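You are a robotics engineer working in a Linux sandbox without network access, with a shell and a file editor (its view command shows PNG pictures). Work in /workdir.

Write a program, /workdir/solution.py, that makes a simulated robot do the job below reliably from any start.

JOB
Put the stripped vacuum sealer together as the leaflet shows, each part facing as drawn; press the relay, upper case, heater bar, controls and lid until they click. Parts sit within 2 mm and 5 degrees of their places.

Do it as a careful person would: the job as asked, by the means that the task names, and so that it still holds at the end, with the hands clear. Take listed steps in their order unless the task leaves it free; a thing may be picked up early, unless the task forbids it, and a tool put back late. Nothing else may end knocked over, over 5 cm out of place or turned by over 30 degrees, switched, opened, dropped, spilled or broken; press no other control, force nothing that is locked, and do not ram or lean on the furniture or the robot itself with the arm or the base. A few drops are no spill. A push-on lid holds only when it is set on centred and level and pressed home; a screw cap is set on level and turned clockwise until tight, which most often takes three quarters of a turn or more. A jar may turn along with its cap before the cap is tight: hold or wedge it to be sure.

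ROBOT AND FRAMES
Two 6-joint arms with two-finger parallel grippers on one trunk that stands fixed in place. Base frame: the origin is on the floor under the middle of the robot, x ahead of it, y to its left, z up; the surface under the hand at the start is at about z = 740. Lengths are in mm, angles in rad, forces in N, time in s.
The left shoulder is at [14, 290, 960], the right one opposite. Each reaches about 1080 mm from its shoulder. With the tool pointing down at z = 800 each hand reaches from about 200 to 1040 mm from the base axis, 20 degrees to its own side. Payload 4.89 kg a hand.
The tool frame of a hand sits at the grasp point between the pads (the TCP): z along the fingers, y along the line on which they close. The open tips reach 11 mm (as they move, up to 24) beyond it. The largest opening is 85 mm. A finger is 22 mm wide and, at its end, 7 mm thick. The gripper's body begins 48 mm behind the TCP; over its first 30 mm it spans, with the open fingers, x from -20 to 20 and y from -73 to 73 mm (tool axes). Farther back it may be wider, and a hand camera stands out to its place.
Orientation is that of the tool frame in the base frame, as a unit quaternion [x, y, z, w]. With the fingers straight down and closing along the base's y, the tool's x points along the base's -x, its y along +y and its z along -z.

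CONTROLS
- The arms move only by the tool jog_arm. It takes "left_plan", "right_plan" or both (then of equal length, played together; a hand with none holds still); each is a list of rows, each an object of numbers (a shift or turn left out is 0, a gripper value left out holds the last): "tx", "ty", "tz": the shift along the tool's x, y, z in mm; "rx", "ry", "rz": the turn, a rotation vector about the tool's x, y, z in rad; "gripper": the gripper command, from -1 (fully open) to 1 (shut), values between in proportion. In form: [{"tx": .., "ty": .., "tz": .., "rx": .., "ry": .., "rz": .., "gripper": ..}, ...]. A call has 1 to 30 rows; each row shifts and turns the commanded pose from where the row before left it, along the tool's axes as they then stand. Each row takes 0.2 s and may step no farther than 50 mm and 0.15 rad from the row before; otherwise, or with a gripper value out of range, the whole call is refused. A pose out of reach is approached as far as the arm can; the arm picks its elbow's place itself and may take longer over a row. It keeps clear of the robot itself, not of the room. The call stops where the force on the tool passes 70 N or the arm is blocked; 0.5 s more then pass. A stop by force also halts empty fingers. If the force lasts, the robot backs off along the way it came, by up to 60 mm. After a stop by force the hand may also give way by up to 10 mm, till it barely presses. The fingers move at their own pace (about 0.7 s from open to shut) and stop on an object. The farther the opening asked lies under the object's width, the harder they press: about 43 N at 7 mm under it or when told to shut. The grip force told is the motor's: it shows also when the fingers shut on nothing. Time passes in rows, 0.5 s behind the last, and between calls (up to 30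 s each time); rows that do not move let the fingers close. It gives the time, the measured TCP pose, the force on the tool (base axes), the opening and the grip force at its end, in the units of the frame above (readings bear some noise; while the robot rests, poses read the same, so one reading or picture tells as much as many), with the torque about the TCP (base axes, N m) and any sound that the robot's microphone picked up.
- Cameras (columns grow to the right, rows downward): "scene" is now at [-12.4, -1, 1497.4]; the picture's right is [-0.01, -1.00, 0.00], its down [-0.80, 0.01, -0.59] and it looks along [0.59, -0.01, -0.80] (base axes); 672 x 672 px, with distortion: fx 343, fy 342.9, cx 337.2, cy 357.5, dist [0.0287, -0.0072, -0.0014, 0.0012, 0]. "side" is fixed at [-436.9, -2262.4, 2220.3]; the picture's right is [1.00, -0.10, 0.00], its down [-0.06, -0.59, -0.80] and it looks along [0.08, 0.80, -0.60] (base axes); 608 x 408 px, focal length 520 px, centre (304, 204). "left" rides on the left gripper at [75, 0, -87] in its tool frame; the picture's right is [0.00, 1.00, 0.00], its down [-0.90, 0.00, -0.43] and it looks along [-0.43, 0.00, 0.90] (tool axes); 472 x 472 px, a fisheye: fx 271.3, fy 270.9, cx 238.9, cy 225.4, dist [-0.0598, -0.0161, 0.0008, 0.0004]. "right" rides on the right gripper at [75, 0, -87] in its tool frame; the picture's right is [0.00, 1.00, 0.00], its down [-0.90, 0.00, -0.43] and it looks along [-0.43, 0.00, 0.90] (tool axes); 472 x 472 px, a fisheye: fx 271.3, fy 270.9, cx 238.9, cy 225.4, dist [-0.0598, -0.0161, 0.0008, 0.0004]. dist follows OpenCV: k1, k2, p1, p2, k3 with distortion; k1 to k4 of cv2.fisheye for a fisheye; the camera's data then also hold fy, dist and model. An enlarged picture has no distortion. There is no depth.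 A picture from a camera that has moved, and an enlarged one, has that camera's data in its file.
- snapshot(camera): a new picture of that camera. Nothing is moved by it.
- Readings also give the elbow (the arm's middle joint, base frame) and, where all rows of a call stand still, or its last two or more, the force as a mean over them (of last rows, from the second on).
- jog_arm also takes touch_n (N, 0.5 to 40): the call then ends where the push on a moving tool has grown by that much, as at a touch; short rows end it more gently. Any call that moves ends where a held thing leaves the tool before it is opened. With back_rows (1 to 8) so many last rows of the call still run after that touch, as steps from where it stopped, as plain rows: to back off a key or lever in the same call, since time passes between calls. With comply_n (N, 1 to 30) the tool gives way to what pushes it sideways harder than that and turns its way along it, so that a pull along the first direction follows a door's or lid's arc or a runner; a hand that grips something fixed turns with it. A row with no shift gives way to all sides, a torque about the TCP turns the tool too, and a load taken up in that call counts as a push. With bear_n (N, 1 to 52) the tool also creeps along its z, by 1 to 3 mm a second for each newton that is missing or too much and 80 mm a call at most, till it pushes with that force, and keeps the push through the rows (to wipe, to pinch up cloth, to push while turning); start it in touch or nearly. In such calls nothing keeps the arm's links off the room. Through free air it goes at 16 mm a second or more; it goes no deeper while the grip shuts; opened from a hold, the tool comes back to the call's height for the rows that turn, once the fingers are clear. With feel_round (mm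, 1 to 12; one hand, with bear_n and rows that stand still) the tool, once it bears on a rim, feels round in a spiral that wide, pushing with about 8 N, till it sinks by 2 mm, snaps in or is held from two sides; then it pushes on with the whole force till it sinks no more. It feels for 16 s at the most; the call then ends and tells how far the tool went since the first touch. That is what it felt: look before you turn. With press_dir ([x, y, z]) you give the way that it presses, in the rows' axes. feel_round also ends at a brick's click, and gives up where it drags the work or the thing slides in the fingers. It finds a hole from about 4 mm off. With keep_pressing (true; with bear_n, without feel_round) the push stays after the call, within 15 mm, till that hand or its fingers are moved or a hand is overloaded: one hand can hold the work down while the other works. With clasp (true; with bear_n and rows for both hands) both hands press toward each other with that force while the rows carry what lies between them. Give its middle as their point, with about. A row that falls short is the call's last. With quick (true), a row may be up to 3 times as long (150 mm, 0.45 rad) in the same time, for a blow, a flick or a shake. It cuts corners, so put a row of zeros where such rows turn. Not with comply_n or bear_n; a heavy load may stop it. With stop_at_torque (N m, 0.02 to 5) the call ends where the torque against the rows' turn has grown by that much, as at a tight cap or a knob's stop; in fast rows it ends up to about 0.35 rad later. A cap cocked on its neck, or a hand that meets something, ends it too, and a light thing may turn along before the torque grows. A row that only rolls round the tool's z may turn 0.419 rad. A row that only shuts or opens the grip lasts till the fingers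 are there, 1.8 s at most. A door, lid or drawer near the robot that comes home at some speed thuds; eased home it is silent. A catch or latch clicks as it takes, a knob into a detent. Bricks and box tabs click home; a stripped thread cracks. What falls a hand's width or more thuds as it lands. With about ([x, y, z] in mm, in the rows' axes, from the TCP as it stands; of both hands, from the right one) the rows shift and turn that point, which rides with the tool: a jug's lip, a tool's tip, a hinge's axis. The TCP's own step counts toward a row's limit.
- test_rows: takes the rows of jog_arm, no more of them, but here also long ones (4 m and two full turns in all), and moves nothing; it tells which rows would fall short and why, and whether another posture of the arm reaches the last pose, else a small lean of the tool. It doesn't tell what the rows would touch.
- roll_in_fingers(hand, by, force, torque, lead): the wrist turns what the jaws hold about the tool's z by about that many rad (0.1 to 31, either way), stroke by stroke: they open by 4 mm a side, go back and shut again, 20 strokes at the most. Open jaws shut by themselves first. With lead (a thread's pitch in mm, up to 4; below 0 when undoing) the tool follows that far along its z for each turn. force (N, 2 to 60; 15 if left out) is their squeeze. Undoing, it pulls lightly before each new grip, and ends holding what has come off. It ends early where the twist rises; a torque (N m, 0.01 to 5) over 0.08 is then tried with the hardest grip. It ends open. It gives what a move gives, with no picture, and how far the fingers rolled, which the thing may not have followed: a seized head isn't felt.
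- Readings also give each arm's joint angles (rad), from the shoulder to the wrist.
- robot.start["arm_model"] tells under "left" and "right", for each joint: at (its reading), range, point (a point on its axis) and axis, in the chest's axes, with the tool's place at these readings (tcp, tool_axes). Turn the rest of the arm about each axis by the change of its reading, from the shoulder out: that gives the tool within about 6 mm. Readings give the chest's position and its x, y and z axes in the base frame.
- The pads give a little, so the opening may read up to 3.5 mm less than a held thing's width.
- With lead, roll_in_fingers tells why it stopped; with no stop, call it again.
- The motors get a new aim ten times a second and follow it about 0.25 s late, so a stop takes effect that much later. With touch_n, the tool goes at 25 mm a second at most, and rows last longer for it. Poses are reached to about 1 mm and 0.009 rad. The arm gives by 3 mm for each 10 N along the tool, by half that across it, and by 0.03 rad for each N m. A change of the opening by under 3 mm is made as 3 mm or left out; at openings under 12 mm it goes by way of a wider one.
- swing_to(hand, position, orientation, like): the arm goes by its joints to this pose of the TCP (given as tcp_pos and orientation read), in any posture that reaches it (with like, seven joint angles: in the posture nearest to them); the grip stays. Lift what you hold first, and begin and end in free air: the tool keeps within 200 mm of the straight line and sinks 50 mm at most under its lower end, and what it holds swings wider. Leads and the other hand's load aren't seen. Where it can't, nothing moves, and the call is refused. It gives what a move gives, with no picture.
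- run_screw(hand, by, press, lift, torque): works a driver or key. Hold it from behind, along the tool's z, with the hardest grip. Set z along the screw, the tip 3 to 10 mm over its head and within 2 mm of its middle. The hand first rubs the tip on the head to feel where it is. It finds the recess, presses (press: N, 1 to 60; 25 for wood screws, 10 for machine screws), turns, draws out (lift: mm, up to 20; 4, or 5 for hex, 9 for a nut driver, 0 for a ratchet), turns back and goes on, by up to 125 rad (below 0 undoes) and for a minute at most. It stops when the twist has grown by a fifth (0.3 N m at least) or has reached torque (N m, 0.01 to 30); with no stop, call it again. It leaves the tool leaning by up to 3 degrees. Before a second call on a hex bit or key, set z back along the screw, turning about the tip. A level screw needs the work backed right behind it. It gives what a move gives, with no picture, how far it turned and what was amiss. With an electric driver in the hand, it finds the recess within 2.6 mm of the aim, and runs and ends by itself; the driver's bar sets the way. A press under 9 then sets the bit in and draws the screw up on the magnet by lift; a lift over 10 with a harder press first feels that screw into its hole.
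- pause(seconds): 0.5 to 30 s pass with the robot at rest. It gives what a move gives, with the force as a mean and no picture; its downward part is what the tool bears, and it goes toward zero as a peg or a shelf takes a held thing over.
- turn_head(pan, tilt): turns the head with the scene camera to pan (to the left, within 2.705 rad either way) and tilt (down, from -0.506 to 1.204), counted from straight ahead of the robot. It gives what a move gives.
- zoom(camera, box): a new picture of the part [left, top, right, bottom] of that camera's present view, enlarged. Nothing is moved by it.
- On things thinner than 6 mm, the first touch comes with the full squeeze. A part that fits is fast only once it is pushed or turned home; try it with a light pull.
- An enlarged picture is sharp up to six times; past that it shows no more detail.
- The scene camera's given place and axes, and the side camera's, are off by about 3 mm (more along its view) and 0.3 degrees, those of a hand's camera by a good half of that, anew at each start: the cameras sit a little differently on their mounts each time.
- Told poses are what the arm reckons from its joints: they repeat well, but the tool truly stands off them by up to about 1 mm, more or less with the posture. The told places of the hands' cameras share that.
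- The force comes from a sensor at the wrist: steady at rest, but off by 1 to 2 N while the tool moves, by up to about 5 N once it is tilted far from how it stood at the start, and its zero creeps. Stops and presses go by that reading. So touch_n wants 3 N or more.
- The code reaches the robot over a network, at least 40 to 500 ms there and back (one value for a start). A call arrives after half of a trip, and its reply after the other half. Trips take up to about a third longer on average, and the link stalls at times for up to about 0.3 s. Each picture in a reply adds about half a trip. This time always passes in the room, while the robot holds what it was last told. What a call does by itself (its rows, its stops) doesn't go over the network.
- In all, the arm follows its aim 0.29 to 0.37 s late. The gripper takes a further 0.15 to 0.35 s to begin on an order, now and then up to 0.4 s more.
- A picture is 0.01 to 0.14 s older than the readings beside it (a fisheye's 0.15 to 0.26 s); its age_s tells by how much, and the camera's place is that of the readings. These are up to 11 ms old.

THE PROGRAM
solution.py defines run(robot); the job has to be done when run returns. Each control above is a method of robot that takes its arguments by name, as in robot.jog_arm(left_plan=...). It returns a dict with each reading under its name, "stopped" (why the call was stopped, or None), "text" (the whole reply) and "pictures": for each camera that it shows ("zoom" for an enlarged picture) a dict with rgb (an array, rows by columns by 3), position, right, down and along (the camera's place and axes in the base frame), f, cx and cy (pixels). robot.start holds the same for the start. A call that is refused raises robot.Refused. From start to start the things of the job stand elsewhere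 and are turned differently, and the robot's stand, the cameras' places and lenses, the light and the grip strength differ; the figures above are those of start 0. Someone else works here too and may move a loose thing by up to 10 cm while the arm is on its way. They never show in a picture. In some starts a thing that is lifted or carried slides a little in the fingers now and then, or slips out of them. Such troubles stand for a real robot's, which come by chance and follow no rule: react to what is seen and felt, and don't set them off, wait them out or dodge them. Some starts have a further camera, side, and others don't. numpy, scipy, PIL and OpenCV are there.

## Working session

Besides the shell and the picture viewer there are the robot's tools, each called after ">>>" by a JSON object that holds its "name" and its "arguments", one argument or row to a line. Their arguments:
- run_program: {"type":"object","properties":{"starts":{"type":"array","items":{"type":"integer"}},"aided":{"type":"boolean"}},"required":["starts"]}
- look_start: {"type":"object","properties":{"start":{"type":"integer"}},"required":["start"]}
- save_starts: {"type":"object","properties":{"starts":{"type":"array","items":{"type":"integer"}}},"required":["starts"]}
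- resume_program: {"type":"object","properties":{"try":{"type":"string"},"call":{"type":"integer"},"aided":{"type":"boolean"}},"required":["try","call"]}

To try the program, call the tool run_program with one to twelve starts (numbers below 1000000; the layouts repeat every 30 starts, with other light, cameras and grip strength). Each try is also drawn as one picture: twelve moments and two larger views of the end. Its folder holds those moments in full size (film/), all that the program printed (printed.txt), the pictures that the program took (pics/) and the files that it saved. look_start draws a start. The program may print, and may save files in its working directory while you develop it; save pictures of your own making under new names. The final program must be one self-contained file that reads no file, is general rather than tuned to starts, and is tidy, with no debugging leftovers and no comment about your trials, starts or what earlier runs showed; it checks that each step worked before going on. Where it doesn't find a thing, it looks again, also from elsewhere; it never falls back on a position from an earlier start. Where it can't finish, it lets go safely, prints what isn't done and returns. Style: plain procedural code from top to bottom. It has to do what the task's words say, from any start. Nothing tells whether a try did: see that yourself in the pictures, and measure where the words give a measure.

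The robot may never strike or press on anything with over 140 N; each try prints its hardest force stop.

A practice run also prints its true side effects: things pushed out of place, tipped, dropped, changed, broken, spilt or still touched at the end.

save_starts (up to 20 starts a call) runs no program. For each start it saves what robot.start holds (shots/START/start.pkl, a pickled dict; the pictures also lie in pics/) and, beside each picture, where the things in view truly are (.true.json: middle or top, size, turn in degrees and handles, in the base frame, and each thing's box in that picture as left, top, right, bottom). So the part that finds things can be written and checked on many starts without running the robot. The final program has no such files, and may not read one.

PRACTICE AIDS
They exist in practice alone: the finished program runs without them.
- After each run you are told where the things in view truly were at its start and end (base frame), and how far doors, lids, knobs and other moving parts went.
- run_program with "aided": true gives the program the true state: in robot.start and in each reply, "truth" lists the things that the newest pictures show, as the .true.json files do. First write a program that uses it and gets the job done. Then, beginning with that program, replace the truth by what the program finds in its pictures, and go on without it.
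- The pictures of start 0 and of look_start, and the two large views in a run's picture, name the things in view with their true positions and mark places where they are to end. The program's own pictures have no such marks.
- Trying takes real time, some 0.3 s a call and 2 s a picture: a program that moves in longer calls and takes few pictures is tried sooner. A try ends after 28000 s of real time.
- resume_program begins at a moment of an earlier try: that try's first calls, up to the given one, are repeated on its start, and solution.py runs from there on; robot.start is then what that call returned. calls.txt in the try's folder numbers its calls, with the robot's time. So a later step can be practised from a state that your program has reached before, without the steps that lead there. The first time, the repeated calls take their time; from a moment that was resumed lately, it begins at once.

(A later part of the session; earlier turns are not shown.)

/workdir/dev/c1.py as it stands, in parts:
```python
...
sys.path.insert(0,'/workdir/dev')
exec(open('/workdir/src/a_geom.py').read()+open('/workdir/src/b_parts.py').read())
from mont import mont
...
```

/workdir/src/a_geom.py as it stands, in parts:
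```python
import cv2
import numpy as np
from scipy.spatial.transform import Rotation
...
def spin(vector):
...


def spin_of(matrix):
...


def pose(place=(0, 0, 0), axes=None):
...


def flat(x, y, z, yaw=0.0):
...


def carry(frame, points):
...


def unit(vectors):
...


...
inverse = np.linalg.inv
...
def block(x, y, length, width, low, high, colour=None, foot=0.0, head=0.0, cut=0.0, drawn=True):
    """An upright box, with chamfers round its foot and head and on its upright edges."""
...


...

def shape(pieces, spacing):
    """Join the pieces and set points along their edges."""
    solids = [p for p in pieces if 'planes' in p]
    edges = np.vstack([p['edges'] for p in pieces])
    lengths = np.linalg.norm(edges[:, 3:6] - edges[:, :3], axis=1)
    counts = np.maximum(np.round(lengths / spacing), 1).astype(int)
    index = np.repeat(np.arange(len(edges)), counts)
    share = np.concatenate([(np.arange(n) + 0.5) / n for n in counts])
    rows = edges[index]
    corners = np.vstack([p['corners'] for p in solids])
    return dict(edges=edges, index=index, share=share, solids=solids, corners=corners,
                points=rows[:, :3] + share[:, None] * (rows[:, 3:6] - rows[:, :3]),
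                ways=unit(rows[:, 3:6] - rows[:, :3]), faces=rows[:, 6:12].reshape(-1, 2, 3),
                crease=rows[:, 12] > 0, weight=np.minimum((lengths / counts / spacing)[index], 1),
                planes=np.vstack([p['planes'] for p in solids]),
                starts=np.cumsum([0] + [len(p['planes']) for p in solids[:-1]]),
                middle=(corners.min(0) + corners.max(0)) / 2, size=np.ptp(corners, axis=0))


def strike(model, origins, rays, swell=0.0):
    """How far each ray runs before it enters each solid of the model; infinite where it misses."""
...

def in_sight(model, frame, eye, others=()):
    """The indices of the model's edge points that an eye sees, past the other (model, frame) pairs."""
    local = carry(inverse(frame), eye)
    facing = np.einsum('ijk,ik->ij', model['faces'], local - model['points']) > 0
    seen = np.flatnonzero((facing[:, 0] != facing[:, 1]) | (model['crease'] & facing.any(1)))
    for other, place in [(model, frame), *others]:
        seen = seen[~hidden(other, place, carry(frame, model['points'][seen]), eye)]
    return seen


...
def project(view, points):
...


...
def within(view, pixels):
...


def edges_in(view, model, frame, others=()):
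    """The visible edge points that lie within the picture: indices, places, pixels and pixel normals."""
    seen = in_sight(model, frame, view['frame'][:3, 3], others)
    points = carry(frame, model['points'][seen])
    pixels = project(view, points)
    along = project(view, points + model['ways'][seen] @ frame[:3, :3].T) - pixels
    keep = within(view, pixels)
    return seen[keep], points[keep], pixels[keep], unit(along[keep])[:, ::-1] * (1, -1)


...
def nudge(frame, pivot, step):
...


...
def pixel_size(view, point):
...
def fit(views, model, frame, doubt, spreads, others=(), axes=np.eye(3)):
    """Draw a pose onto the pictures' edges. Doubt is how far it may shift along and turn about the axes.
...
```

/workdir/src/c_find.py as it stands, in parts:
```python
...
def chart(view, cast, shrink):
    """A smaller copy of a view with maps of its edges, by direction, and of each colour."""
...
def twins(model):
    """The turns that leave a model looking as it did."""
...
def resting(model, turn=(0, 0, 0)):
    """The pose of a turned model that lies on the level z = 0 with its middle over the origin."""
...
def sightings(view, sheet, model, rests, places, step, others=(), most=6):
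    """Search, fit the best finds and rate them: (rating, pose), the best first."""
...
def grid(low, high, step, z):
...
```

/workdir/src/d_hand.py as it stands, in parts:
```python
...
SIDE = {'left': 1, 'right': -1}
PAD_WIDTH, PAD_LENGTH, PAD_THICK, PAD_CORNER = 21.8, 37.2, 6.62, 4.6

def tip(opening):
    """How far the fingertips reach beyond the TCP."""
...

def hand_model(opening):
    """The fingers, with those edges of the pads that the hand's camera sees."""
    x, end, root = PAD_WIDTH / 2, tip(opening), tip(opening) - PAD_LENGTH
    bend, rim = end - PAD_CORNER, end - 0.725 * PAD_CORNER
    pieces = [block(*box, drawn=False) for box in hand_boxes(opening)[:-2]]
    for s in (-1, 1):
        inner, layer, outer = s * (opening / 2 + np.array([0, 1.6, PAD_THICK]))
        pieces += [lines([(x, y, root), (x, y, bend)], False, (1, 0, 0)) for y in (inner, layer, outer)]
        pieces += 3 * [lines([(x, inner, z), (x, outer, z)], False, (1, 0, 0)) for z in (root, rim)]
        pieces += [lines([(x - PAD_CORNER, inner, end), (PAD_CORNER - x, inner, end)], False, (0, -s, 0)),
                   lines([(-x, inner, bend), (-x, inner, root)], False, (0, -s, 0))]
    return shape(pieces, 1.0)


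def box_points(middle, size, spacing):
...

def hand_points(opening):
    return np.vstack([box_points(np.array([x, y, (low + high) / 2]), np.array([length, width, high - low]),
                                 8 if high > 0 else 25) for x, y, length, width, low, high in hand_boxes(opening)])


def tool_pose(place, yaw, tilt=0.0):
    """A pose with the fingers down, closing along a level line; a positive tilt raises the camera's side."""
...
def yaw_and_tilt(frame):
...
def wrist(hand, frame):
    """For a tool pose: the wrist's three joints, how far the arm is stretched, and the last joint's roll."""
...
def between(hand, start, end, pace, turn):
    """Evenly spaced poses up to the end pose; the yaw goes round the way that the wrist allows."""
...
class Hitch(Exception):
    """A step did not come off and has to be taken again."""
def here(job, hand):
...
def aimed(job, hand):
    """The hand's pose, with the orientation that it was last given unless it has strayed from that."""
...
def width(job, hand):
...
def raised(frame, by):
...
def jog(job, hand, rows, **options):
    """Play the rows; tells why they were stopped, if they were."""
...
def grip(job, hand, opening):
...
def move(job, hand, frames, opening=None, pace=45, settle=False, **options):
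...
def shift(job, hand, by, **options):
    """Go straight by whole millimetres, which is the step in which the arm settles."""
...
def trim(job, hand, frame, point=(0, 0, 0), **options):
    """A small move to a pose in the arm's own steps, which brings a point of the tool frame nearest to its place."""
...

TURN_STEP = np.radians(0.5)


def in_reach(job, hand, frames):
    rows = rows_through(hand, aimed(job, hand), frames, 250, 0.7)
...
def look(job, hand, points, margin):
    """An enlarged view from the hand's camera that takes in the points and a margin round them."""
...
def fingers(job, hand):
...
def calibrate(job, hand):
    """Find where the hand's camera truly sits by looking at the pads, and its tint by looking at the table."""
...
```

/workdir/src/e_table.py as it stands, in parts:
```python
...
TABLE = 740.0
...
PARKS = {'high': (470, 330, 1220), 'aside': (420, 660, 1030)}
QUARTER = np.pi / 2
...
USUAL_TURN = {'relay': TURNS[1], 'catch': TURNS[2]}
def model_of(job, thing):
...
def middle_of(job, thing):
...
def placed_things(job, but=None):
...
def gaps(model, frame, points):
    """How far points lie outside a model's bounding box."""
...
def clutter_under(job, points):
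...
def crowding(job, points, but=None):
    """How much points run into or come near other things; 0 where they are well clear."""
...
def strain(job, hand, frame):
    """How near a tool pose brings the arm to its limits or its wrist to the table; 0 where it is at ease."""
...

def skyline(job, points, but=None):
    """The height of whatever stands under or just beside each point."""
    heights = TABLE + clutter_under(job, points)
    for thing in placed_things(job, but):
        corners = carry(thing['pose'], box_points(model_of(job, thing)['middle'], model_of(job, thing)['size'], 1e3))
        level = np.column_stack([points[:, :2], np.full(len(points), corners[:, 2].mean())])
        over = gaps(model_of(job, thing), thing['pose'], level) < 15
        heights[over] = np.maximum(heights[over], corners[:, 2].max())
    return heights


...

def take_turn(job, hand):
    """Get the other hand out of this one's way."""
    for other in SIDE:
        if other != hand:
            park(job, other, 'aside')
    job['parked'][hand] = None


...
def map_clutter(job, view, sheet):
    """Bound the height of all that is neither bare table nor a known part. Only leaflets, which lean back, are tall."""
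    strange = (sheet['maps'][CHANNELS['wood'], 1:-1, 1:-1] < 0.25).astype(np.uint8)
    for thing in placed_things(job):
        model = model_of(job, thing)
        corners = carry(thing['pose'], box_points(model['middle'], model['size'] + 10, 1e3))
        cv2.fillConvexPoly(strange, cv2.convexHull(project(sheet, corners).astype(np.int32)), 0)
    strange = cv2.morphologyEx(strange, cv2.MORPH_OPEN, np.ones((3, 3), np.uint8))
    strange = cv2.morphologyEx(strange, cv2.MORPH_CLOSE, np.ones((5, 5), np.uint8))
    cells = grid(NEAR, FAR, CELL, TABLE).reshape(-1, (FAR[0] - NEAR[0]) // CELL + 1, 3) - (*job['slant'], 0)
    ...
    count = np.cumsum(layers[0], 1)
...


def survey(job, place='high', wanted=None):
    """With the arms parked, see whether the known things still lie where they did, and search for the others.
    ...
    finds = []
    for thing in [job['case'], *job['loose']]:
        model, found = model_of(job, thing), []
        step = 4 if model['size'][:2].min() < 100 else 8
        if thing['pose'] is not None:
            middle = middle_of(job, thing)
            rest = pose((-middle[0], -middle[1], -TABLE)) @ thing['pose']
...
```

View /workdir/pics/m.png

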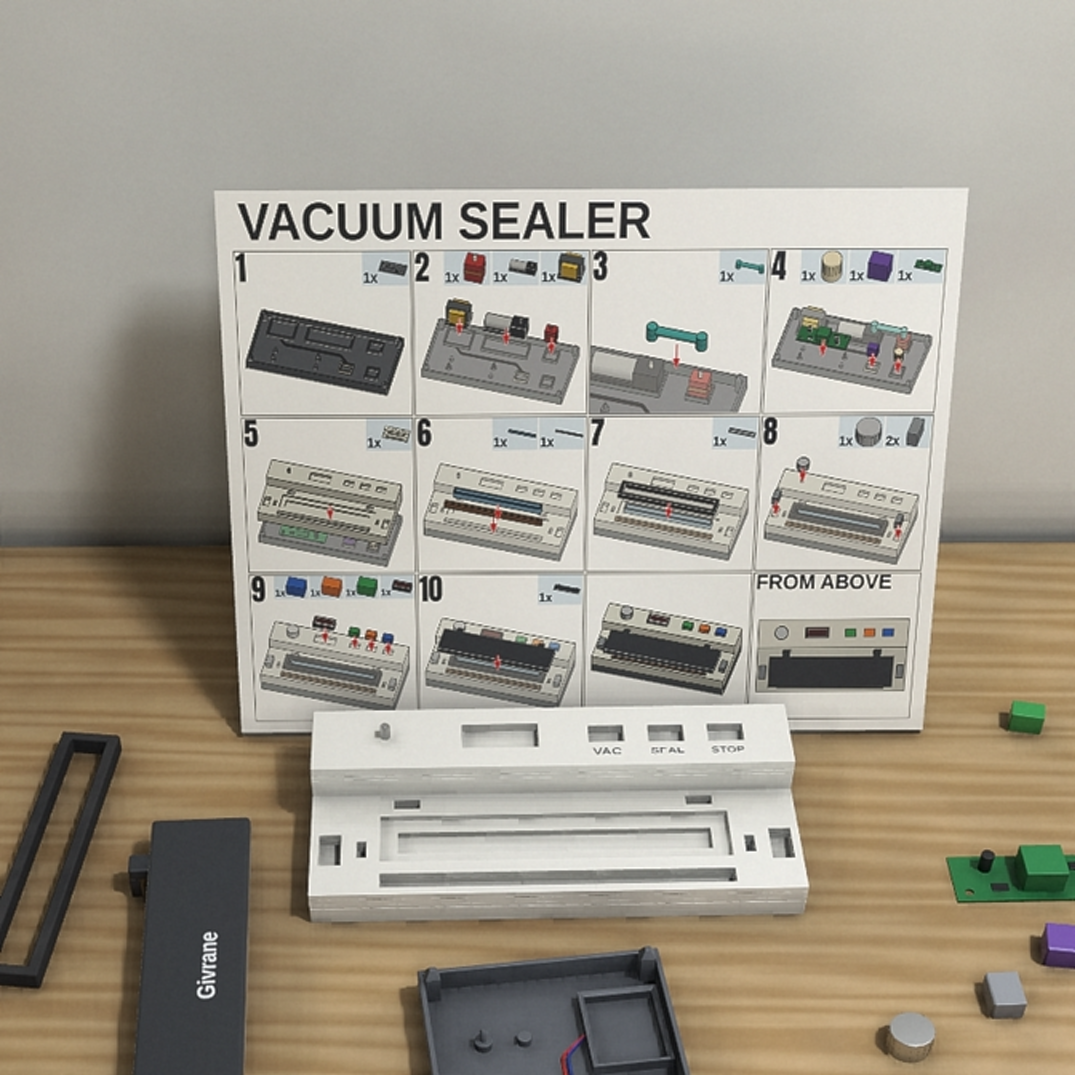

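View /workdir/pics/s0.png

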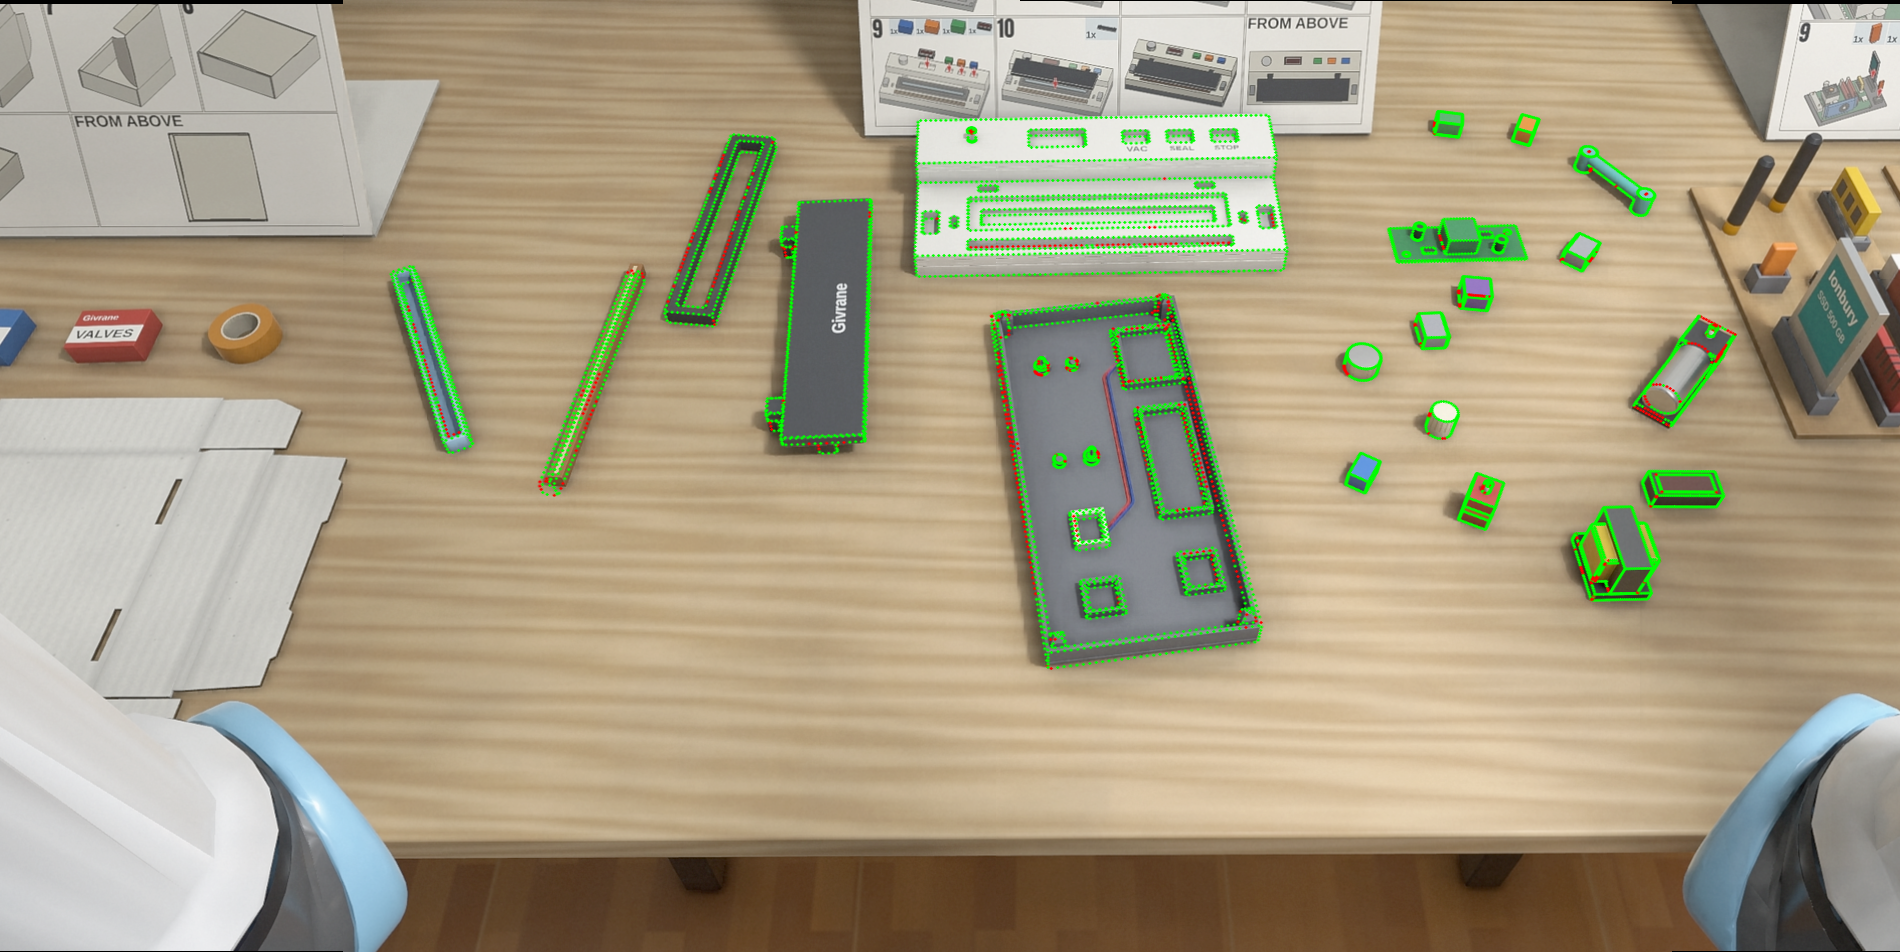

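```bash
cd /workdir; python3 - <<'E'
import re
p='src/a_geom.py';s=open(p).read()
s=s.replace('''def in_sight(model, frame, eye, others=()):
    """The indices of the model's edge points that an eye sees, past the other (model, frame) pairs."""
    local = carry(inverse(frame), eye)
    facing = np.einsum('ijk,ik->ij', model['faces'], local - model['points']) > 0
    seen = np.flatnonzero((facing[:, 0] != facing[:, 1]) | (model['crease'] & facing.any(1)))
''','''def in_sight(model, frame, eye, others=(), among=True):
    """The indices of the model's edge points that an eye sees, past the other (model, frame) pairs."""
    local = carry(inverse(frame), eye)
    facing = np.einsum('ijk,ik->ij', model['faces'], local - model['points']) > 0
    seen = np.flatnonzero(among & ((facing[:, 0] != facing[:, 1]) | (model['crease'] & facing.any(1))))
''')
s=s.replace('''    seen = in_sight(model, frame, view['frame'][:3, 3], others)
    points = carry(frame, model['points'][seen])
    pixels = project(view, points)
    along = project(view, points + model['ways'][seen] @ frame[:3, :3].T) - pixels
    keep = within(view, pixels)
    return seen[keep], points[keep], pixels[keep], unit(along[keep])[:, ::-1] * (1, -1)
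''','''    points = carry(frame, model['points'])
    pixels = project(view, points)
    seen = in_sight(model, frame, view['frame'][:3, 3], others, within(view, pixels))
    along = project(view, points[seen] + model['ways'][seen] @ frame[:3, :3].T) - pixels[seen]
    return seen, points[seen], pixels[seen], unit(along)[:, ::-1] * (1, -1)
''')
s=s.replace('''def shape(pieces, spacing):''','''def moved(piece, by):
    result = dict(piece, edges=piece['edges'] + np.r_[by, by, np.zeros(7)])
    if 'planes' in piece:
        normals = piece['planes'][:, :3]
        result.update(corners=piece['corners'] + by,
                      planes=np.column_stack([normals, piece['planes'][:, 3] + normals @ by]))
    return result


def shape(pieces, spacing):''')
s=s.replace('import cv2\n','from functools import lru_cache\n\nimport cv2\n',1)
open(p,'w').write(s)

p='src/d_hand.py';s=open(p).read()
s=s.replace("TURN_STEP = np.radians(0.5)\n\n\n","")
s=s.replace("PAD_WIDTH, PAD_LENGTH,","TURN_STEP = np.radians(0.5)\nPAD_WIDTH, PAD_LENGTH,",1)
s=s.replace("def hand_points(opening):","@lru_cache(64)\ndef hand_points(opening):")
s=s.replace("def hand_model(opening):","@lru_cache(64)\ndef hand_model(opening):")
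s=re.sub(r"def in_reach.*?return False\n\n\n","",s,flags=re.S)
s=s.replace('''def hand_points(opening):''','''def hand_points(opening):''')
s=s.replace('''@lru_cache(64)
def hand_points''','''def box_corners(model, frame, margin=0):
    return carry(frame, box_points(model['middle'], model['size'] + 2 * margin, 1e3))


@lru_cache(64)
def hand_points''')
open(p,'w').write(s)

p='src/e_table.py';s=open(p).read()
s=s.replace("carry(thing['pose'], box_points(model_of(job, thing)['middle'], model_of(job, thing)['size'], 1e3))","box_corners(model_of(job, thing), thing['pose'])")
s=s.replace('''        model = model_of(job, thing)
        corners = carry(thing['pose'], box_points(model['middle'], model['size'] + 10, 1e3))
''','''        corners = box_corners(model_of(job, thing), thing['pose'], 5)
''')
a=s.index('def skyline');b=s.index('def take_turn')
s=s[:a]+'''def skyline(job, points):
    """The height of whatever stands under or just beside each point."""
    heights = TABLE + clutter_under(job, points)
    for thing in placed_things(job):
        corners = box_corners(model_of(job, thing), thing['pose'])
        level = np.column_stack([points[:, :2], np.full(len(points), corners[:, 2].mean())])
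        over = gaps(model_of(job, thing), thing['pose'], level) < 15
        heights[over] = np.maximum(heights[over], corners[:, 2].max())
    return heights


def holding(job, hand):
    return job['load'] is not None and job['load']['hand'] == hand


def load_points(job):
    """Points round the held part, in the tool frame."""
    model = MODELS[job['load']['thing']['kind']]
    return carry(job['load']['held'], box_points(model['middle'], model['size'], 12))


def travel(job, hand, frames, **options):
    """A move through what should be free air."""
    stopped = move(job, hand, frames, **options)
    if stopped or np.linalg.norm(here(job, hand)[:3, 3] - frames[-1][:3, 3]) > 4:
        job['shunned'].append((hand, frames[-1]))
        raise Hitch(f'the {hand} hand did not arrive ({stopped or "out of reach"})')


def flight(job, hand, end):
    """The present pose and an end pose, both raised as far as needed to go from one to the other over everything."""
    start, points, gap = aimed(job, hand), hand_points(70), 25
    if holding(job, hand):
        points, gap = np.vstack([hand_points(width(job, hand)), load_points(job)]), 12
    level = 0
    for frame in [start, *between(hand, start, end, 25, 0.25)]:
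        swept = carry(frame, points)
        level = max(level, frame[2, 3] + (skyline(job, swept) - swept[:, 2]).max() + gap)
    return [raised(frame, max(level - frame[2, 3], 0)) for frame in (start, end)]


def park(job, hand, place):
    if job['parked'].get(hand) != place:
        x, y, z = PARKS[place]
        end = tool_pose((x, SIDE[hand] * y, z), 0)
        up, over = flight(job, hand, tool_pose((*end[:2, 3], TABLE + 200), 0))
        part_way = pose((*(0.6 * up[:2, 3] + 0.4 * end[:2, 3]), max(up[2, 3], over[2, 3])), up[:3, :3])
        move(job, hand, [up, part_way, end], None if holding(job, hand) else 70, settle=True)
        job['parked'][hand] = place


'''+s[b:]
s=s.replace('''    for thing in [job['case'], *job['loose']]:
        model, found = model_of(job, thing), []
''','''    for thing in [job['case'], *job['loose']]:
        if job['load'] and thing is job['load']['thing']:
            continue
        model, found = model_of(job, thing), []
''')
open(p,'w').write(s)
E
cat > src/f_pick.py <<'E'


# ---------------------------------------------------------------- choosing a grasp
# A hold on an upright part: the place of the fingertips (x, y, z), their turn in quarters, and the width between them.
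# A plan is a dict: the hand, the tool's pose in the part's frame, the width, the opening, and what the grasp is for.

KEY_HOLDS = [(0, 0, 8, 0, 14), (0, 0, 8, 1, 20)]
HOLDS = {
    'valve': [(0, 0, 15, 0, 18), (0, 0, 15, 1, 22)], 'pump': [(22, 0, 17, 0, 27.6)],
    'transformer': [(0, 0, 20, 1, 46), (0, 0, 17, 0, 35.6)], 'pipe': [(0, 0, 5, 0, 10)],
    'filter': [(0, 0, 9, n / 3, 18) for n in range(6)], 'relay': [(0, 0, 9, 0, 15), (0, 0, 9, 1, 20)],
    'board': [(0, 0, 6, 0, 24), (0, 0, 6, 1, 24)], 'upper case': [(0, 40.5, 25, 0, 51)],
    'tray': [(0, 0, 8, 0, 16)], 'heater': [(0, 0, 7, 0, 10)], 'gasket': [(0, 0, 6, 0, 36)],
    'knob': [(0, 0, 4, n / 3, 24) for n in range(6)], 'catch': [(0, 0, 10, 0, 24), (0, 0, 10, 1, 12)],
    'display': [(0, 0, 8, 0, 20), (0, 0, 8, 1, 44)], 'green key': KEY_HOLDS, 'orange key': KEY_HOLDS,
    'blue key': KEY_HOLDS, 'lid': [(0, 0, 17, 0, 56)],
}
UP = np.array([0.0, 0, 1])
DETOUR = 40


def upright(frame):
    return frame[2, 2] > 0.9


def heading(way):
    return np.arctan2(way[1], way[0])


def grasp_pose(tips, yaw, tilt, span):
    return tool_pose(tips, yaw, tilt) @ pose((0, 0, -tip(span)))


def level_axes(model, frame):
    """The axes of a resting part that lie level, each way round, with the part's width across them."""
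    axes = [k for k in range(3) if abs(frame[2, k]) < 0.5]
    return [(s * unit(frame[:3, k] * (1, 1, 0)), model['size'][other]) for k, other in (axes[:2], axes[1::-1])
            for s in (-1, 1)]


def seating_grasps(kind, frame):
    return [(frame @ grasp_pose((x, y, z), (quarters + flip) * QUARTER, 0, span), span)
            for x, y, z, quarters, span in HOLDS[kind] for flip in (0, 2)]


def turning_grasps(kind, frame):
    """Slanted grasps from which a quarter turn of the hand about its closing line stands the part up."""
    model, grasps = MODELS[kind], []
    middle = carry(frame, model['middle'])
    for way, span in level_axes(model, frame):
        if span < 74 and (way @ frame[:3, 2] > 0.7 or frame[2, 2] < -0.7):
            foot, low = (box_corners(model, frame) @ np.column_stack([way, UP])).min(0)
            for yaw, tilt in ((heading(-way), -0.62), (heading(way), QUARTER - 0.62)):
                sine, cosine = abs(np.sin(tilt)), np.cos(tilt)
                out = max(foot + 1.2 + PAD_WIDTH / 2 * cosine - middle @ way, -6 * sine)
                up = max(low + 1.2 + PAD_WIDTH / 2 * sine - middle[2], -6 * cosine)
                grasps.append((grasp_pose(middle + out * way + up * UP, yaw, tilt, span), span))
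    return grasps


def fetching_grasps(kind, frame):
    """Any grasps, leaning ones too, by which the part can be brought to a better place."""
    model = MODELS[kind]
    middle = carry(frame, model['middle'])
    holds = [(carry(tool, (0, 0, tip(span))), yaw_and_tilt(tool)[0], span) for tool, span in seating_grasps(kind, frame)]
    if not upright(frame):
        holds = [(middle - 4 * UP, heading(way), span) for way, span in level_axes(model, frame) if span < 74]
    low = box_corners(model, frame)[:, 2].min() + 1.5
    return [(grasp_pose((*tips[:2], max(tips[2] - 3 * abs(tilt), low + PAD_WIDTH / 2 * abs(tilt))), yaw, tilt, span), span)
            for tips, yaw, span in holds for tilt in (0, -0.4, 0.4)]


def unease(job, hand, tool):
    """What speaks against a tool pose: strain, reaching across, and earlier mishaps near it."""
    mishaps = sum(other == hand and np.linalg.norm((frame - tool)[:2, 3]) < 40 and np.trace(
        frame[:3, :3].T @ tool[:3, :3]) > 2.9 for other, frame in job['shunned'])
    return (max(strain(job, hand, tool), strain(job, hand, raised(tool, 70))) + 30 * mishaps
            + 0.02 * max(100 - SIDE[hand] * tool[1, 3], 0) + abs(wrist(hand, tool)['roll']))


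def homes(job, seat):
    """The poses in which a part is at home on its seat."""
    return [job['case']['pose'] @ pose(seat['place']) @ twin for twin in twins(MODELS[seat['kind']])[::-1]]


def plans(job, thing, frame, seat, hands, fetching=False):
    """The ways to take up a part that lies at the given pose, the best first."""
    purpose, grasps = ('seat', seating_grasps) if upright(frame) else ('turn', turning_grasps)
    if fetching:
        purpose, grasps = 'fetch', fetching_grasps
    found = []
    for tool, span in grasps(thing['kind'], frame):
        crowded, opening = min((crowding(job, carry(tool, hand_points(span + room)), thing) + cost, span + room)
                               for room, cost in ((14, 0), (7, 3)))
        hold = inverse(frame) @ tool
        for hand in hands:
            cost = crowded + unease(job, hand, tool) + (DETOUR + 10 * abs(yaw_and_tilt(tool)[1])) * fetching
            if purpose == 'seat':
                cost += min(unease(job, hand, home @ hold) for home in homes(job, seat))
            found.append(dict(cost=cost, hand=hand, hold=hold, span=span, opening=opening, purpose=purpose))
    return sorted(found, key=lambda plan: plan['cost'])


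def best_plan(job, thing, seat, hands):
    found = plans(job, thing, thing['pose'], seat, hands)[:1]
    if not found or found[0]['cost'] > DETOUR:
        found += plans(job, thing, thing['pose'], seat, hands, True)[:1]
    if not found:
        raise Hitch(f'the {thing["kind"]} lies so that it cannot be gripped')
    return min(found, key=lambda plan: plan['cost'])


# ---------------------------------------------------------------- taking parts up and putting them down

FINE = (1.0, 0.7, 0.5, 0.35, 0.25, 0.15, 0.1)
ON_TABLE = (3, 3, 0.15, 1e-4, 1e-4, 0.1)


def lose(job, thing, why):
    thing['pose'] = None
    raise Hitch(f'the {thing["kind"]} {why}')


def locate(job, hand, thing, reach):
    """Find a thing with the hand's camera, within reach of where it is thought to lie."""
    model, middle, others = model_of(job, thing), middle_of(job, thing), [fingers(job, hand)]
    view = look(job, hand, box_corners(model, thing['pose']), reach + 6)
    step = np.clip(model['size'][:2].min() / 8, 1.6, 4)
    sheet = chart(view, job['cast'][hand], step / 1.6 / pixel_size(view, middle))
    rest = pose((-middle[0], -middle[1], -TABLE)) @ thing['pose']
    found = sightings(view, sheet, model, [rest], grid(middle - reach, middle + reach, step, TABLE), step, others)
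    if not found or found[0][0] < 0.25:
        job['refuted'].append((thing['kind'], middle))
        lose(job, thing, 'is not where it was seen')
    thing['pose'] = found[0][1]
    if model['size'].max() < 120:
        view = look(job, hand, box_corners(model, thing['pose']), 3)
    choices = [thing['pose']]
    if thing['kind'] in USUAL_TURN:
        choices.append(thing['pose'] @ nudge(np.eye(4), model['middle'], np.r_[0, 0, 0, 2 * np.array(
            USUAL_TURN[thing['kind']])]))
    thing['pose'] = max((fit([view], model, frame, ON_TABLE, FINE, others) for frame in choices),
                        key=lambda entry: entry[1])[0]


def hover(job, hand, tool):
    take_turn(job, hand)
    travel(job, hand, [*flight(job, hand, tool), tool], opening=70, settle=True)


def gripped(job):
    """The held part's pose."""
    return here(job, job['load']['hand']) @ job['load']['held']


def take(job, thing, seat):
    """Look at a part from above, grip it and note how it sits in the fingers."""
    model = MODELS[thing['kind']]
    plan = best_plan(job, thing, seat, SIDE)
    hand, lift = plan['hand'], 45 + 0.3 * model['size'].max()
    hover(job, hand, raised(thing['pose'] @ plan['hold'], lift))
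    locate(job, hand, thing, 20)
    plan = best_plan(job, thing, seat, [hand])
    tool, span = thing['pose'] @ plan['hold'], plan['span']
    travel(job, hand, [raised(tool, lift), raised(tool, 40)], opening=plan['opening'], settle=True)
    travel(job, hand, [tool], pace=4, touch_n=8)
    grip(job, hand, max(span - 10, 0))
    if not span - 4.5 < width(job, hand) < span + 2.5:
        job['shunned'].append((hand, tool))
        grip(job, hand, plan['opening'])
        raise Hitch(f'the fingers missed the {thing["kind"]}')
    tool = here(job, hand)
    slip = inverse(tool) @ thing['pose'] @ plan['hold']
    squared = tool @ pose(slip[:3, 3] * (1, 0, 1), spin(spin_of(slip) * (0, 1, 0))) @ inverse(plan['hold'])
    view = look(job, hand, box_corners(model, squared), 3)
    frame, merit = fit([view], model, squared, (1.5, 0.5, 0.1, 0.002, 0.002, 0.01), FINE, [fingers(job, hand)],
                       tool_pose((0, 0, 0), yaw_and_tilt(tool)[0])[:3, :3])
    job['load'] = dict(plan, thing=thing, held=inverse(tool) @ frame, merit=merit)
    thing['pose'] = None
    return plan


def release(job, room):
    load = job['load']
    load['thing']['pose'] = gripped(job)
    grip(job, load['hand'], load['span'] + room)
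    job['load'] = None


def free_spots(job, model, near):
    """Places on the table with room round them for a part and the fingers, those near a point first."""
    spots = grid((320, -450), (720, 450), 25, TABLE)
    turns = np.arange(16) * np.pi / 8
    ring = np.column_stack([np.cos(turns), np.sin(turns), 0 * turns])
    taken = sum((skyline(job, (spots[:, None] + radius * ring).reshape(-1, 3)) > TABLE).reshape(len(spots), -1).sum(1)
                * 60 / radius for radius in np.arange(10, model['size'].max() / 2 + 75, 15))
    chosen = []
    for spot in spots[np.argsort(taken + 0.01 * np.linalg.norm(spots - near, axis=1))]:
        if len(chosen) < 5 and all(np.linalg.norm(spot - other) > 90 for other in chosen):
            chosen.append(spot)
    return chosen


def put_down(job, seat, stand_up=False):
    """Set the held part on a free place from which it is easy to take again."""
    load = job['load']
    hand, thing, model = load['hand'], load['thing'], MODELS[load['thing']['kind']]
    axes = gripped(job)[:3, :3]
    if stand_up:
        tool = here(job, hand)
        axes = spin(tool[:3, 1] * -np.sign(yaw_and_tilt(tool)[1]) * QUARTER) @ axes
    top = axes[:, np.abs(axes[2]).argmax()]
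    rest = resting(model, spin_of(spin(np.cross(top * np.sign(top[2]), UP)) @ axes))
    points = np.vstack([hand_points(load['span'] + 14), load_points(job)])
    options = []
    for spot in free_spots(job, model, job['case']['pose'][:3, 3] + (-60, 200 * SIDE[hand], 0)):
        for yaw in np.arange(12) * np.pi / 6:
            frame = flat(*spot, yaw) @ rest
            tool = frame @ inverse(load['held'])
            options.append((crowding(job, carry(raised(tool, 1), points)) + unease(job, hand, tool), frame))
    options = sorted(options, key=lambda option: option[0])[:24]
    frame = min(options, key=lambda option: option[0] + sum(
        plan['cost'] for plan in plans(job, thing, option[1], seat, SIDE)[:1]))[1]
    tool = frame @ inverse(load['held'])
    job['parked'][hand] = None
    travel(job, hand, [*flight(job, hand, tool), raised(tool, 14)])
    move(job, hand, [raised(tool, -3)], pace=1, touch_n=4)
    release(job, 14)
    thing['pose'] = pose(np.r_[middle_of(job, thing)[:2] - carry(frame, model['middle'])[:2], 0]) @ frame
    shift(job, hand, 45 * UP)
E
cat > src/g_seat.py <<'E'


# ---------------------------------------------------------------- fitting parts
# A seat: the part, where its foot is at home in the lower case's frame, how far it goes in, and whether it clicks.

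SEATS = [dict(kind=kind, place=np.array(place, float), depth=depth, clicks=clicks) for kind, place, depth, clicks in [
    ('valve', (90, 40, 6), 6, False), ('pump', (0, 40, 6), 6, False), ('transformer', (-94, 40, 6), 6, False),
    ('pipe', (60, 40, 33), 8, False),
    ('filter', (100, -25, 6), 6, False), ('relay', (48, -25, 6), 6, True), ('board', (-52, -25, 11), 8, False),
    ('upper case', (0, 0, 20), 8, True),
    ('tray', (0, -21, 32), 10, False), ('heater', (0, -55, 35), 7, True),
    ('gasket', (0, -21, 38), 4, False),
    ('knob', (-97, 42, 62), 10, True), ('catch', (-129, -30, 34), 8, False), ('catch', (129, -30, 34), 8, False),
    ('blue key', (102, 42, 56), 6, True), ('orange key', (67, 42, 56), 6, True), ('green key', (32, 42, 56), 6, True),
    ('display', (-30, 42, 56), 6, True),
    ('lid', (0, -28.5, 34), 8, True),
]]
PRESS = 34


def build(job):
    """The shape of the sealer as far as it is put together."""
    pieces = SHAPES['lower case']
    for seat in job['done']:
        if seat['kind'] == 'upper case':
            pieces = [block(0, 0, 280, 132, 0, 20, 'dark')]
        pieces = pieces + [moved(piece, seat['place']) for piece in SHAPES[seat['kind']]]
    job['built'] = dict(shape(pieces, 3), symmetry=1)


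def sight_case(job):
    """Look at the case from near by; this also shows how far off the head's camera is."""
    case = job['case']
    seen = middle_of(job, case)
    yaw = heading(case['pose'][:3, 1])
    _, hand, tool = min(((unease(job, hand, tool), hand, tool) for hand in SIDE for tool in (
        tool_pose(seen + 170 * UP, yaw + flip) for flip in (0, np.pi))), key=lambda option: option[0])
    hover(job, hand, tool)
    locate(job, hand, case, 28)
    off = (seen - middle_of(job, case))[:2]
    if np.linalg.norm(job['slant'] + off) < 28:
        job['slant'] = job['slant'] + off
        for thing in placed_things(job, case):
            thing['pose'] = pose((*-off, 0)) @ thing['pose']
    job['case_sighted'] = True


def refit_case(job, view, others, spreads):
    """Draw the case's pose onto a view; gives the share of its edges that the view bears out."""
    frame, merit = fit([view], job['built'], job['case']['pose'], (2, 2, 0.1, 1e-4, 1e-4, 0.01), spreads, others)
    job['case']['pose'] = flat(*frame[:2, 3], TABLE, heading(frame[:3, 0]))
    return merit


def refit_load(job, view):
    """See whether the held part has slid in the fingers."""
    load = job['load']
    hand, model = load['hand'], MODELS[load['thing']['kind']]
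    tool, others = here(job, hand), [fingers(job, hand)]
    _, merit = fit([view], model, gripped(job), (0.1, 0.1, 0.1, 1e-3, 1e-3, 1e-3), FINE[-3:], others)
    if merit < 0.8 * load['merit']:
        starts = [tool @ nudge(load['held'], np.array([0, 0, tip(load['span']) - 4]), np.array([x, 0, z, 0, turn, 0]))
                  for x in (-3, 0, 3) for z in (0, 3, 6) for turn in (-0.08, 0, 0.08)]
        frame, slid = max((fit([view], model, start, (3, 0.2, 3, 0.002, 0.1, 0.004), (2, 1.4) + FINE, others,
                               tool[:3, :3]) for start in starts), key=lambda entry: entry[1])
        if slid > merit + 0.1:
            load['held'] = inverse(tool) @ frame


def seated_tool(job, seat):
    """The tool pose that puts the held part at home, turned the way that suits the arm."""
    load, now = job['load'], aimed(job, job['load']['hand'])
    return min((home @ inverse(load['held']) for home in homes(job, seat)), key=lambda tool: unease(
        job, load['hand'], tool) + 1.5 * np.linalg.norm(spin_of(tool @ inverse(now))))


def still_to_go(job, seat):
    """How far the held part is above its seat."""
    return gripped(job)[2, 3] - TABLE - seat['place'][2]


def line_up(job, seat):
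    """Look at the part and its seat together, and bring the one straight over the other."""
    load = job['load']
    hand, model = load['hand'], MODELS[seat['kind']]
    view = look(job, hand, box_corners(model, raised(gripped(job), -seat['depth'] / 2)), 14)
    refit_load(job, view)
    if seat['kind'] != 'upper case':
        refit_case(job, view, [fingers(job, hand), (model, gripped(job))], FINE)
    trim(job, hand, raised(seated_tool(job, seat), still_to_go(job, seat)), load['held'][:3, 3])


def bring_over(job, seat):
    """Carry the held part over the case, make sure that the case is there, and lower the part to just above its seat."""
    load = job['load']
    hand, model = load['hand'], MODELS[seat['kind']]
    aside = -110 * job['case']['pose'][:3, 1] * (seat['kind'] == 'upper case')
    up, over = flight(job, hand, pose(aside) @ seated_tool(job, seat))
    travel(job, hand, [up, over], settle=True)
    view = look(job, hand, carry(job['case']['pose'], seat['place'][None]), 110)
    if refit_case(job, view, [fingers(job, hand), (model, gripped(job))], (2.5, 2, 1.5) + FINE) < 0.4:
        lose(job, job['case'], 'is not where it was seen')
    tool = seated_tool(job, seat)
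    if aside.any():
        travel(job, hand, [raised(tool, still_to_go(job, seat))])
    travel(job, hand, [raised(tool, seat['depth'] + 5)], pace=3, settle=True, touch_n=6)


def insert(job, seat):
    """Lower the held part into its seat and press it home."""
    hand = job['load']['hand']
    bring_over(job, seat)
    clicks = job['clicks']
    for attempt in range(3):
        line_up(job, seat)
        shift(job, hand, -UP * (still_to_go(job, seat) + 4), pace=1, touch_n=10)
        if still_to_go(job, seat) > seat['depth'] - 2 and attempt:
            jog(job, hand, [{}] * 3, bear_n=12, feel_round=3)
        if still_to_go(job, seat) < seat['depth'] - 2:
            break
        shift(job, hand, UP * (seat['depth'] + 4 - still_to_go(job, seat)), settle=True)
    else:
        raise Hitch(f'the {seat["kind"]} did not enter its seat')
    if job['clicks'] == clicks and (seat['clicks'] or still_to_go(job, seat) > 0.8):
        shift(job, hand, -UP * (still_to_go(job, seat) + 14), pace=1, touch_n=PRESS)
    shift(job, hand, UP * max(job['read'][hand + '_contact_force'][2] * 0.3 - 1, 0))
    release(job, 3.5 if seat['kind'] == 'lid' else 8)
    shift(job, hand, 35 * UP, settle=True)
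    return job['clicks'] > clicks


def inspect(job, hand, thing, seat):
    """Look at a part that has been let go on its seat; gives how far it is from home, in mm and in rad."""
    model = MODELS[seat['kind']]
    view = look(job, hand, box_corners(model, thing['pose']), 14)
    refit_case(job, view, [fingers(job, hand), (model, thing['pose'])], FINE)
    home = min(homes(job, seat), key=lambda frame: np.linalg.norm(spin_of(frame @ inverse(thing['pose']))))
    others = [fingers(job, hand), (job['built'], job['case']['pose'])]
    frame, merit = max((fit([view], model, raised(home, z), (0.3, 0.3, 3, 0.03, 0.03, 0.01), FINE, others)
                        for z in (0, 3, 6)), key=lambda entry: entry[1])
    thing['pose'] = frame
    return merit, (inverse(home) @ frame)[:3, 3], spin_of(inverse(home) @ frame)


def press(job, hand, seat):
    """Push a part home with the shut fingertips; tells whether it clicked."""
    clicks, model = job['clicks'], MODELS[seat['kind']]
    x, y = HOLDS[seat['kind']][0][:2]
    top = model['size'][2] - strike(model, np.array([[x, y, model['size'][2]]]), -UP[None], 0.1).min()
    tips = carry(job['case']['pose'], seat['place'] + (x, y, min(top, model['size'][2]) if np.isfinite(top) else model['size'][2]))
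    tool = grasp_pose(tips, yaw_and_tilt(aimed(job, hand))[0], 0, 0)
    travel(job, hand, [raised(tool, 25)], opening=0, settle=True)
    travel(job, hand, [raised(tool, 10)])
    move(job, hand, [raised(tool, -14)], pace=1, touch_n=PRESS)
    travel(job, hand, [raised(tool, 25)])
    travel(job, hand, [raised(tool, 25)], opening=70, settle=True)
    return job['clicks'] > clicks


def recover(job, thing, seat):
    """After a hitch: get clear, find again what is lost, and put down what is held."""
    for hand in SIDE:
        if not job['parked'].get(hand):
            shift(job, hand, UP * max(TABLE + 150 - here(job, hand)[2, 3], 0))
    if job['load'] and width(job, job['load']['hand']) < job['load']['span'] - 5:
        job['load'] = None
    for place in ('high', 'aside', 'high'):
        if job['case']['pose'] is None or (thing['pose'] is None and not job['load']):
            survey(job, place, thing)
            job['case_sighted'] = False
    if job['load'] and job['case']['pose'] is not None:
        put_down(job, seat)


def fit_part(job, seat):
    """Fetch, stand up and fit one part, starting afresh after each hitch; tells whether it is in."""
    thing = max((thing for thing in job['loose'] if thing['kind'] == seat['kind']),
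                key=lambda thing: thing['pose'] is not None)
    job['shunned'], job['refuted'], hitched = [], [], False
    for _ in range(12):
        try:
            if hitched or thing['pose'] is None or job['case']['pose'] is None:
                hitched = False
                recover(job, thing, seat)
            if thing['pose'] is None or job['case']['pose'] is None:
                return False
            if not job['case_sighted']:
                sight_case(job)
            plan = take(job, thing, seat)
            if plan['purpose'] != 'seat':
                put_down(job, seat, plan['purpose'] == 'turn')
                continue
            clicked = insert(job, seat)
            merit, off, turn = inspect(job, plan['hand'], thing, seat)
            if seat['clicks'] and not clicked:
                clicked = press(job, plan['hand'], seat)
                merit, off, turn = inspect(job, plan['hand'], thing, seat)
            job['loose'] = [other for other in job['loose'] if other is not thing]
            job['done'].append(seat)
            build(job)
            return True
        except Hitch as hitch:
            print(f'{hitch}; trying again')
            hitched = True
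    return False


def begin(robot):
    job = dict(robot=robot, read=dict(robot.start), mount={}, cast={}, lens={}, parked={}, clicks=0, load=None,
               slant=np.zeros(2), clutter=np.zeros((1, 1)), done=[], refuted=[], shunned=[], case_sighted=False,
               case=dict(kind='lower case', pose=None), loose=[dict(kind=seat['kind'], pose=None) for seat in SEATS])
    job['aim'] = {hand: here(job, hand)[:3, :3] for hand in SIDE}
    build(job)
    robot.turn_head(pan=0, tilt=0.9)
    for hand in SIDE:
        park(job, hand, 'high')
        calibrate(job, hand)
    job['lens']['scene'] = robot.snapshot(camera='scene')['pictures']['scene']
    survey(job)
    return job


def run(robot):
    job = begin(robot)
    for seat in SEATS:
        if not fit_part(job, seat):
            break
    for hand in SIDE:
        park(job, hand, 'aside')
    missing = [seat['kind'] for seat in SEATS[len(job['done']):]]
    print('Not fitted: ' + ', '.join(missing) if missing else 'The sealer is put together.')
E
cat > dev/hook.py <<'E'


# ======== dev instrumentation
import pickle as _pk, time as _tm, traceback as _tb, sys as _sys
np.set_printoptions(precision=2, suppress=True, linewidth=250)
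_L = open('log.txt', 'w', buffering=1); _V = []; _J = {}; _T0 = _tm.time()
def _log(*a): print(*a, file=_L)
def _p(F):
    if F is None: return None
    return '[%.1f %.1f %.1f | %.1f %.1f %.1f]' % (*F[:3, 3], *np.degrees(Rotation.from_matrix(F[:3, :3]).as_euler('xyz')))
def _wrap(name, after=None, before=None):
    f = globals()[name]
    def g(*a, **k):
        if before: before(*a, **k)
        r = f(*a, **k)
        if after: after(r, *a, **k)
        return r
    globals()[name] = g
_N = [0]
class _Rob:
    def __init__(s, r): s._r = r; s.start = r.start; s.Refused = r.Refused
    def __getattr__(s, n):
        def g(*a, **k):
            _N[0] += 1
            r = getattr(s._r, n)(*a, **k)
            if r.get('truth'): _J['truth'] = r['truth']
            return r
        return g
def _ajog(r, job, hand, rows, **o):
    R = job['read']; F = here(job, hand); y, t = yaw_and_tilt(F)
    txt = [l for l in R['text'].split('\n') if not l.startswith(('left_', 'right_', 't:', 'chest', 'head', 'truth')) and l.strip()]
    _log('   #%d t%.0f %s n%d %s -> %s y%.1f t%.1f F%s w%.1f/%.0f %s' % (_N[0], R['t'], hand[0], len(rows), o or '', F[:3, 3].round(1), np.degrees(y), np.degrees(t), R[hand + '_contact_force'], R[hand + '_width'], R[hand + '_gripper_force'], ' | '.join(txt)[:300]))
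_wrap('jog', _ajog)
def _aview(v, *a, **k):
    v['id'] = len(_V); v['fits'] = []
    _V.append(dict(id=v['id'], tag=_sys._getframe(2).f_code.co_name + ':' + _J.get('kind', ''), jpg=cv2.imencode('.png' if v['rgb'].shape[0] < 500 else '.jpg', v['rgb'])[1], frame=v['frame'], f=v['f'], centre=v['centre'], fits=v['fits'], truth=_J.get('truth'), call=_N[0], done=len(_J['job']['done'])))
    if len(a) > 1 and a[1] in SIDE: _V[-1].update(tool=here(a[0], a[1]), width=width(a[0], a[1]), hand=a[1])
_wrap('look', _aview); _wrap('head_view', _aview)
def _afit(r, views, model, frame, doubt, spreads, others=(), *a):
    nm = ([k for k, m in MODELS.items() if m is model] + ['built' if 'symmetry' in model else 'hand'])[0]
    who = _sys._getframe(2).f_code.co_name
    for v in views: v['fits'].append((nm, frame, r[0], r[1], who))
    if who not in ('sightings',) and nm != 'hand' and len(views[0]['fits']) < 14:
        _log('     fit v%d %s %s m%.2f d%s' % (views[0]['id'], who, nm, r[1], _p(pose((r[0] - frame)[:3, 3], (r[0] @ inverse(frame))[:3, :3]))))
_wrap('fit', _afit)
def _asight(r, view, sheet, model, *a, **k):
    if _sys._getframe(2).f_code.co_name != 'survey': _log('     sightings v%d' % view['id'], ['%.2f' % x for x, _ in r])
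_wrap('sightings', _asight)
def _asurvey(r, job, *a):
    _log(' survey', a[:1], '; '.join('%s %s' % (t['kind'], None if t['pose'] is None else '%.2f %s' % (t['rating'], middle_of(job, t)[:2].round())) for t in [job['case'], *job['loose']]))
    _V[-1].update(things=[(t['kind'], t['pose']) for t in placed_things(job)], clutter=job['clutter'])
_wrap('survey', _asurvey)
_wrap('build', None, lambda job: _J.update(job=job))
_wrap('calibrate', lambda r, job, hand: _log(' calibrate', hand, r, _p(job['mount'][hand]), job['cast'][hand]))
_wrap('locate', lambda r, job, hand, thing, reach: _log('  located', thing['kind'], _p(thing['pose']), middle_of(job, thing)))
_wrap('best_plan', lambda r, *a: _log('  plan', {k: (round(v, 1) if isinstance(v, float) else v) for k, v in r.items() if k != 'hold'}))
_wrap('take', lambda r, job, *a: _log('  held', _p(job['load']['held']), 'vs plan', _p(job['load']['held'] @ r['hold'])))
_wrap('still_to_go', lambda r, job, seat: _sys._getframe(2).f_code.co_name == 'insert' and _J.get('stg') != _N[0] and (_J.update(stg=_N[0]) or _log('      to go %.1f' % r, 'off', (inverse(job['case']['pose']) @ gripped(job))[:2, 3] - seat['place'][:2])))
_wrap('inspect', lambda r, *a: _log('  inspect', r))
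def _bpart(job, seat):
    _J['kind'] = seat['kind']; _log('== %s (call %d, %.0f s real)' % (seat['kind'], _N[0], _tm.time() - _T0))
    _J.setdefault('states', {})[_N[0]] = _pk.dumps({k: v for k, v in job.items() if k not in ('robot', 'read', 'built')})
_wrap('fit_part', None, _bpart)
_hinit = Hitch.__init__
Hitch.__init__ = lambda s, m: (_log(' HITCH', m), _hinit(s, m))[1]
_run = run
def run(robot):
    try:
        _run(_Rob(robot))
    except Exception:
        _log(_tb.format_exc()); print(_tb.format_exc()[-1200:])
    _log('end %.0f s real, %d calls, %d views' % (_tm.time() - _T0, _N[0], len(_V)))
    _pk.dump(dict(views=_V, states=_J.get('states')), open('log.pkl', 'wb'))
E
cat > dev/build.sh <<'E'
#!/bin/bash
cd /workdir; cat src/*.py > solution.py
if [ "$1" != final ]; then cat dev/hook.py >> solution.py; [ -n "$1" ] && echo "$1" >> solution.py; fi
python3 -m pyflakes solution.py 2>/dev/null | head; python3 -m py_compile solution.py
E
chmod +x dev/build.sh; dev/build.sh "SEATS_ALL=SEATS
_fp=fit_part
fit_part=lambda job,seat: len(job['done'])<8 and _fp(job,seat)"
```

```text
(no output)
```

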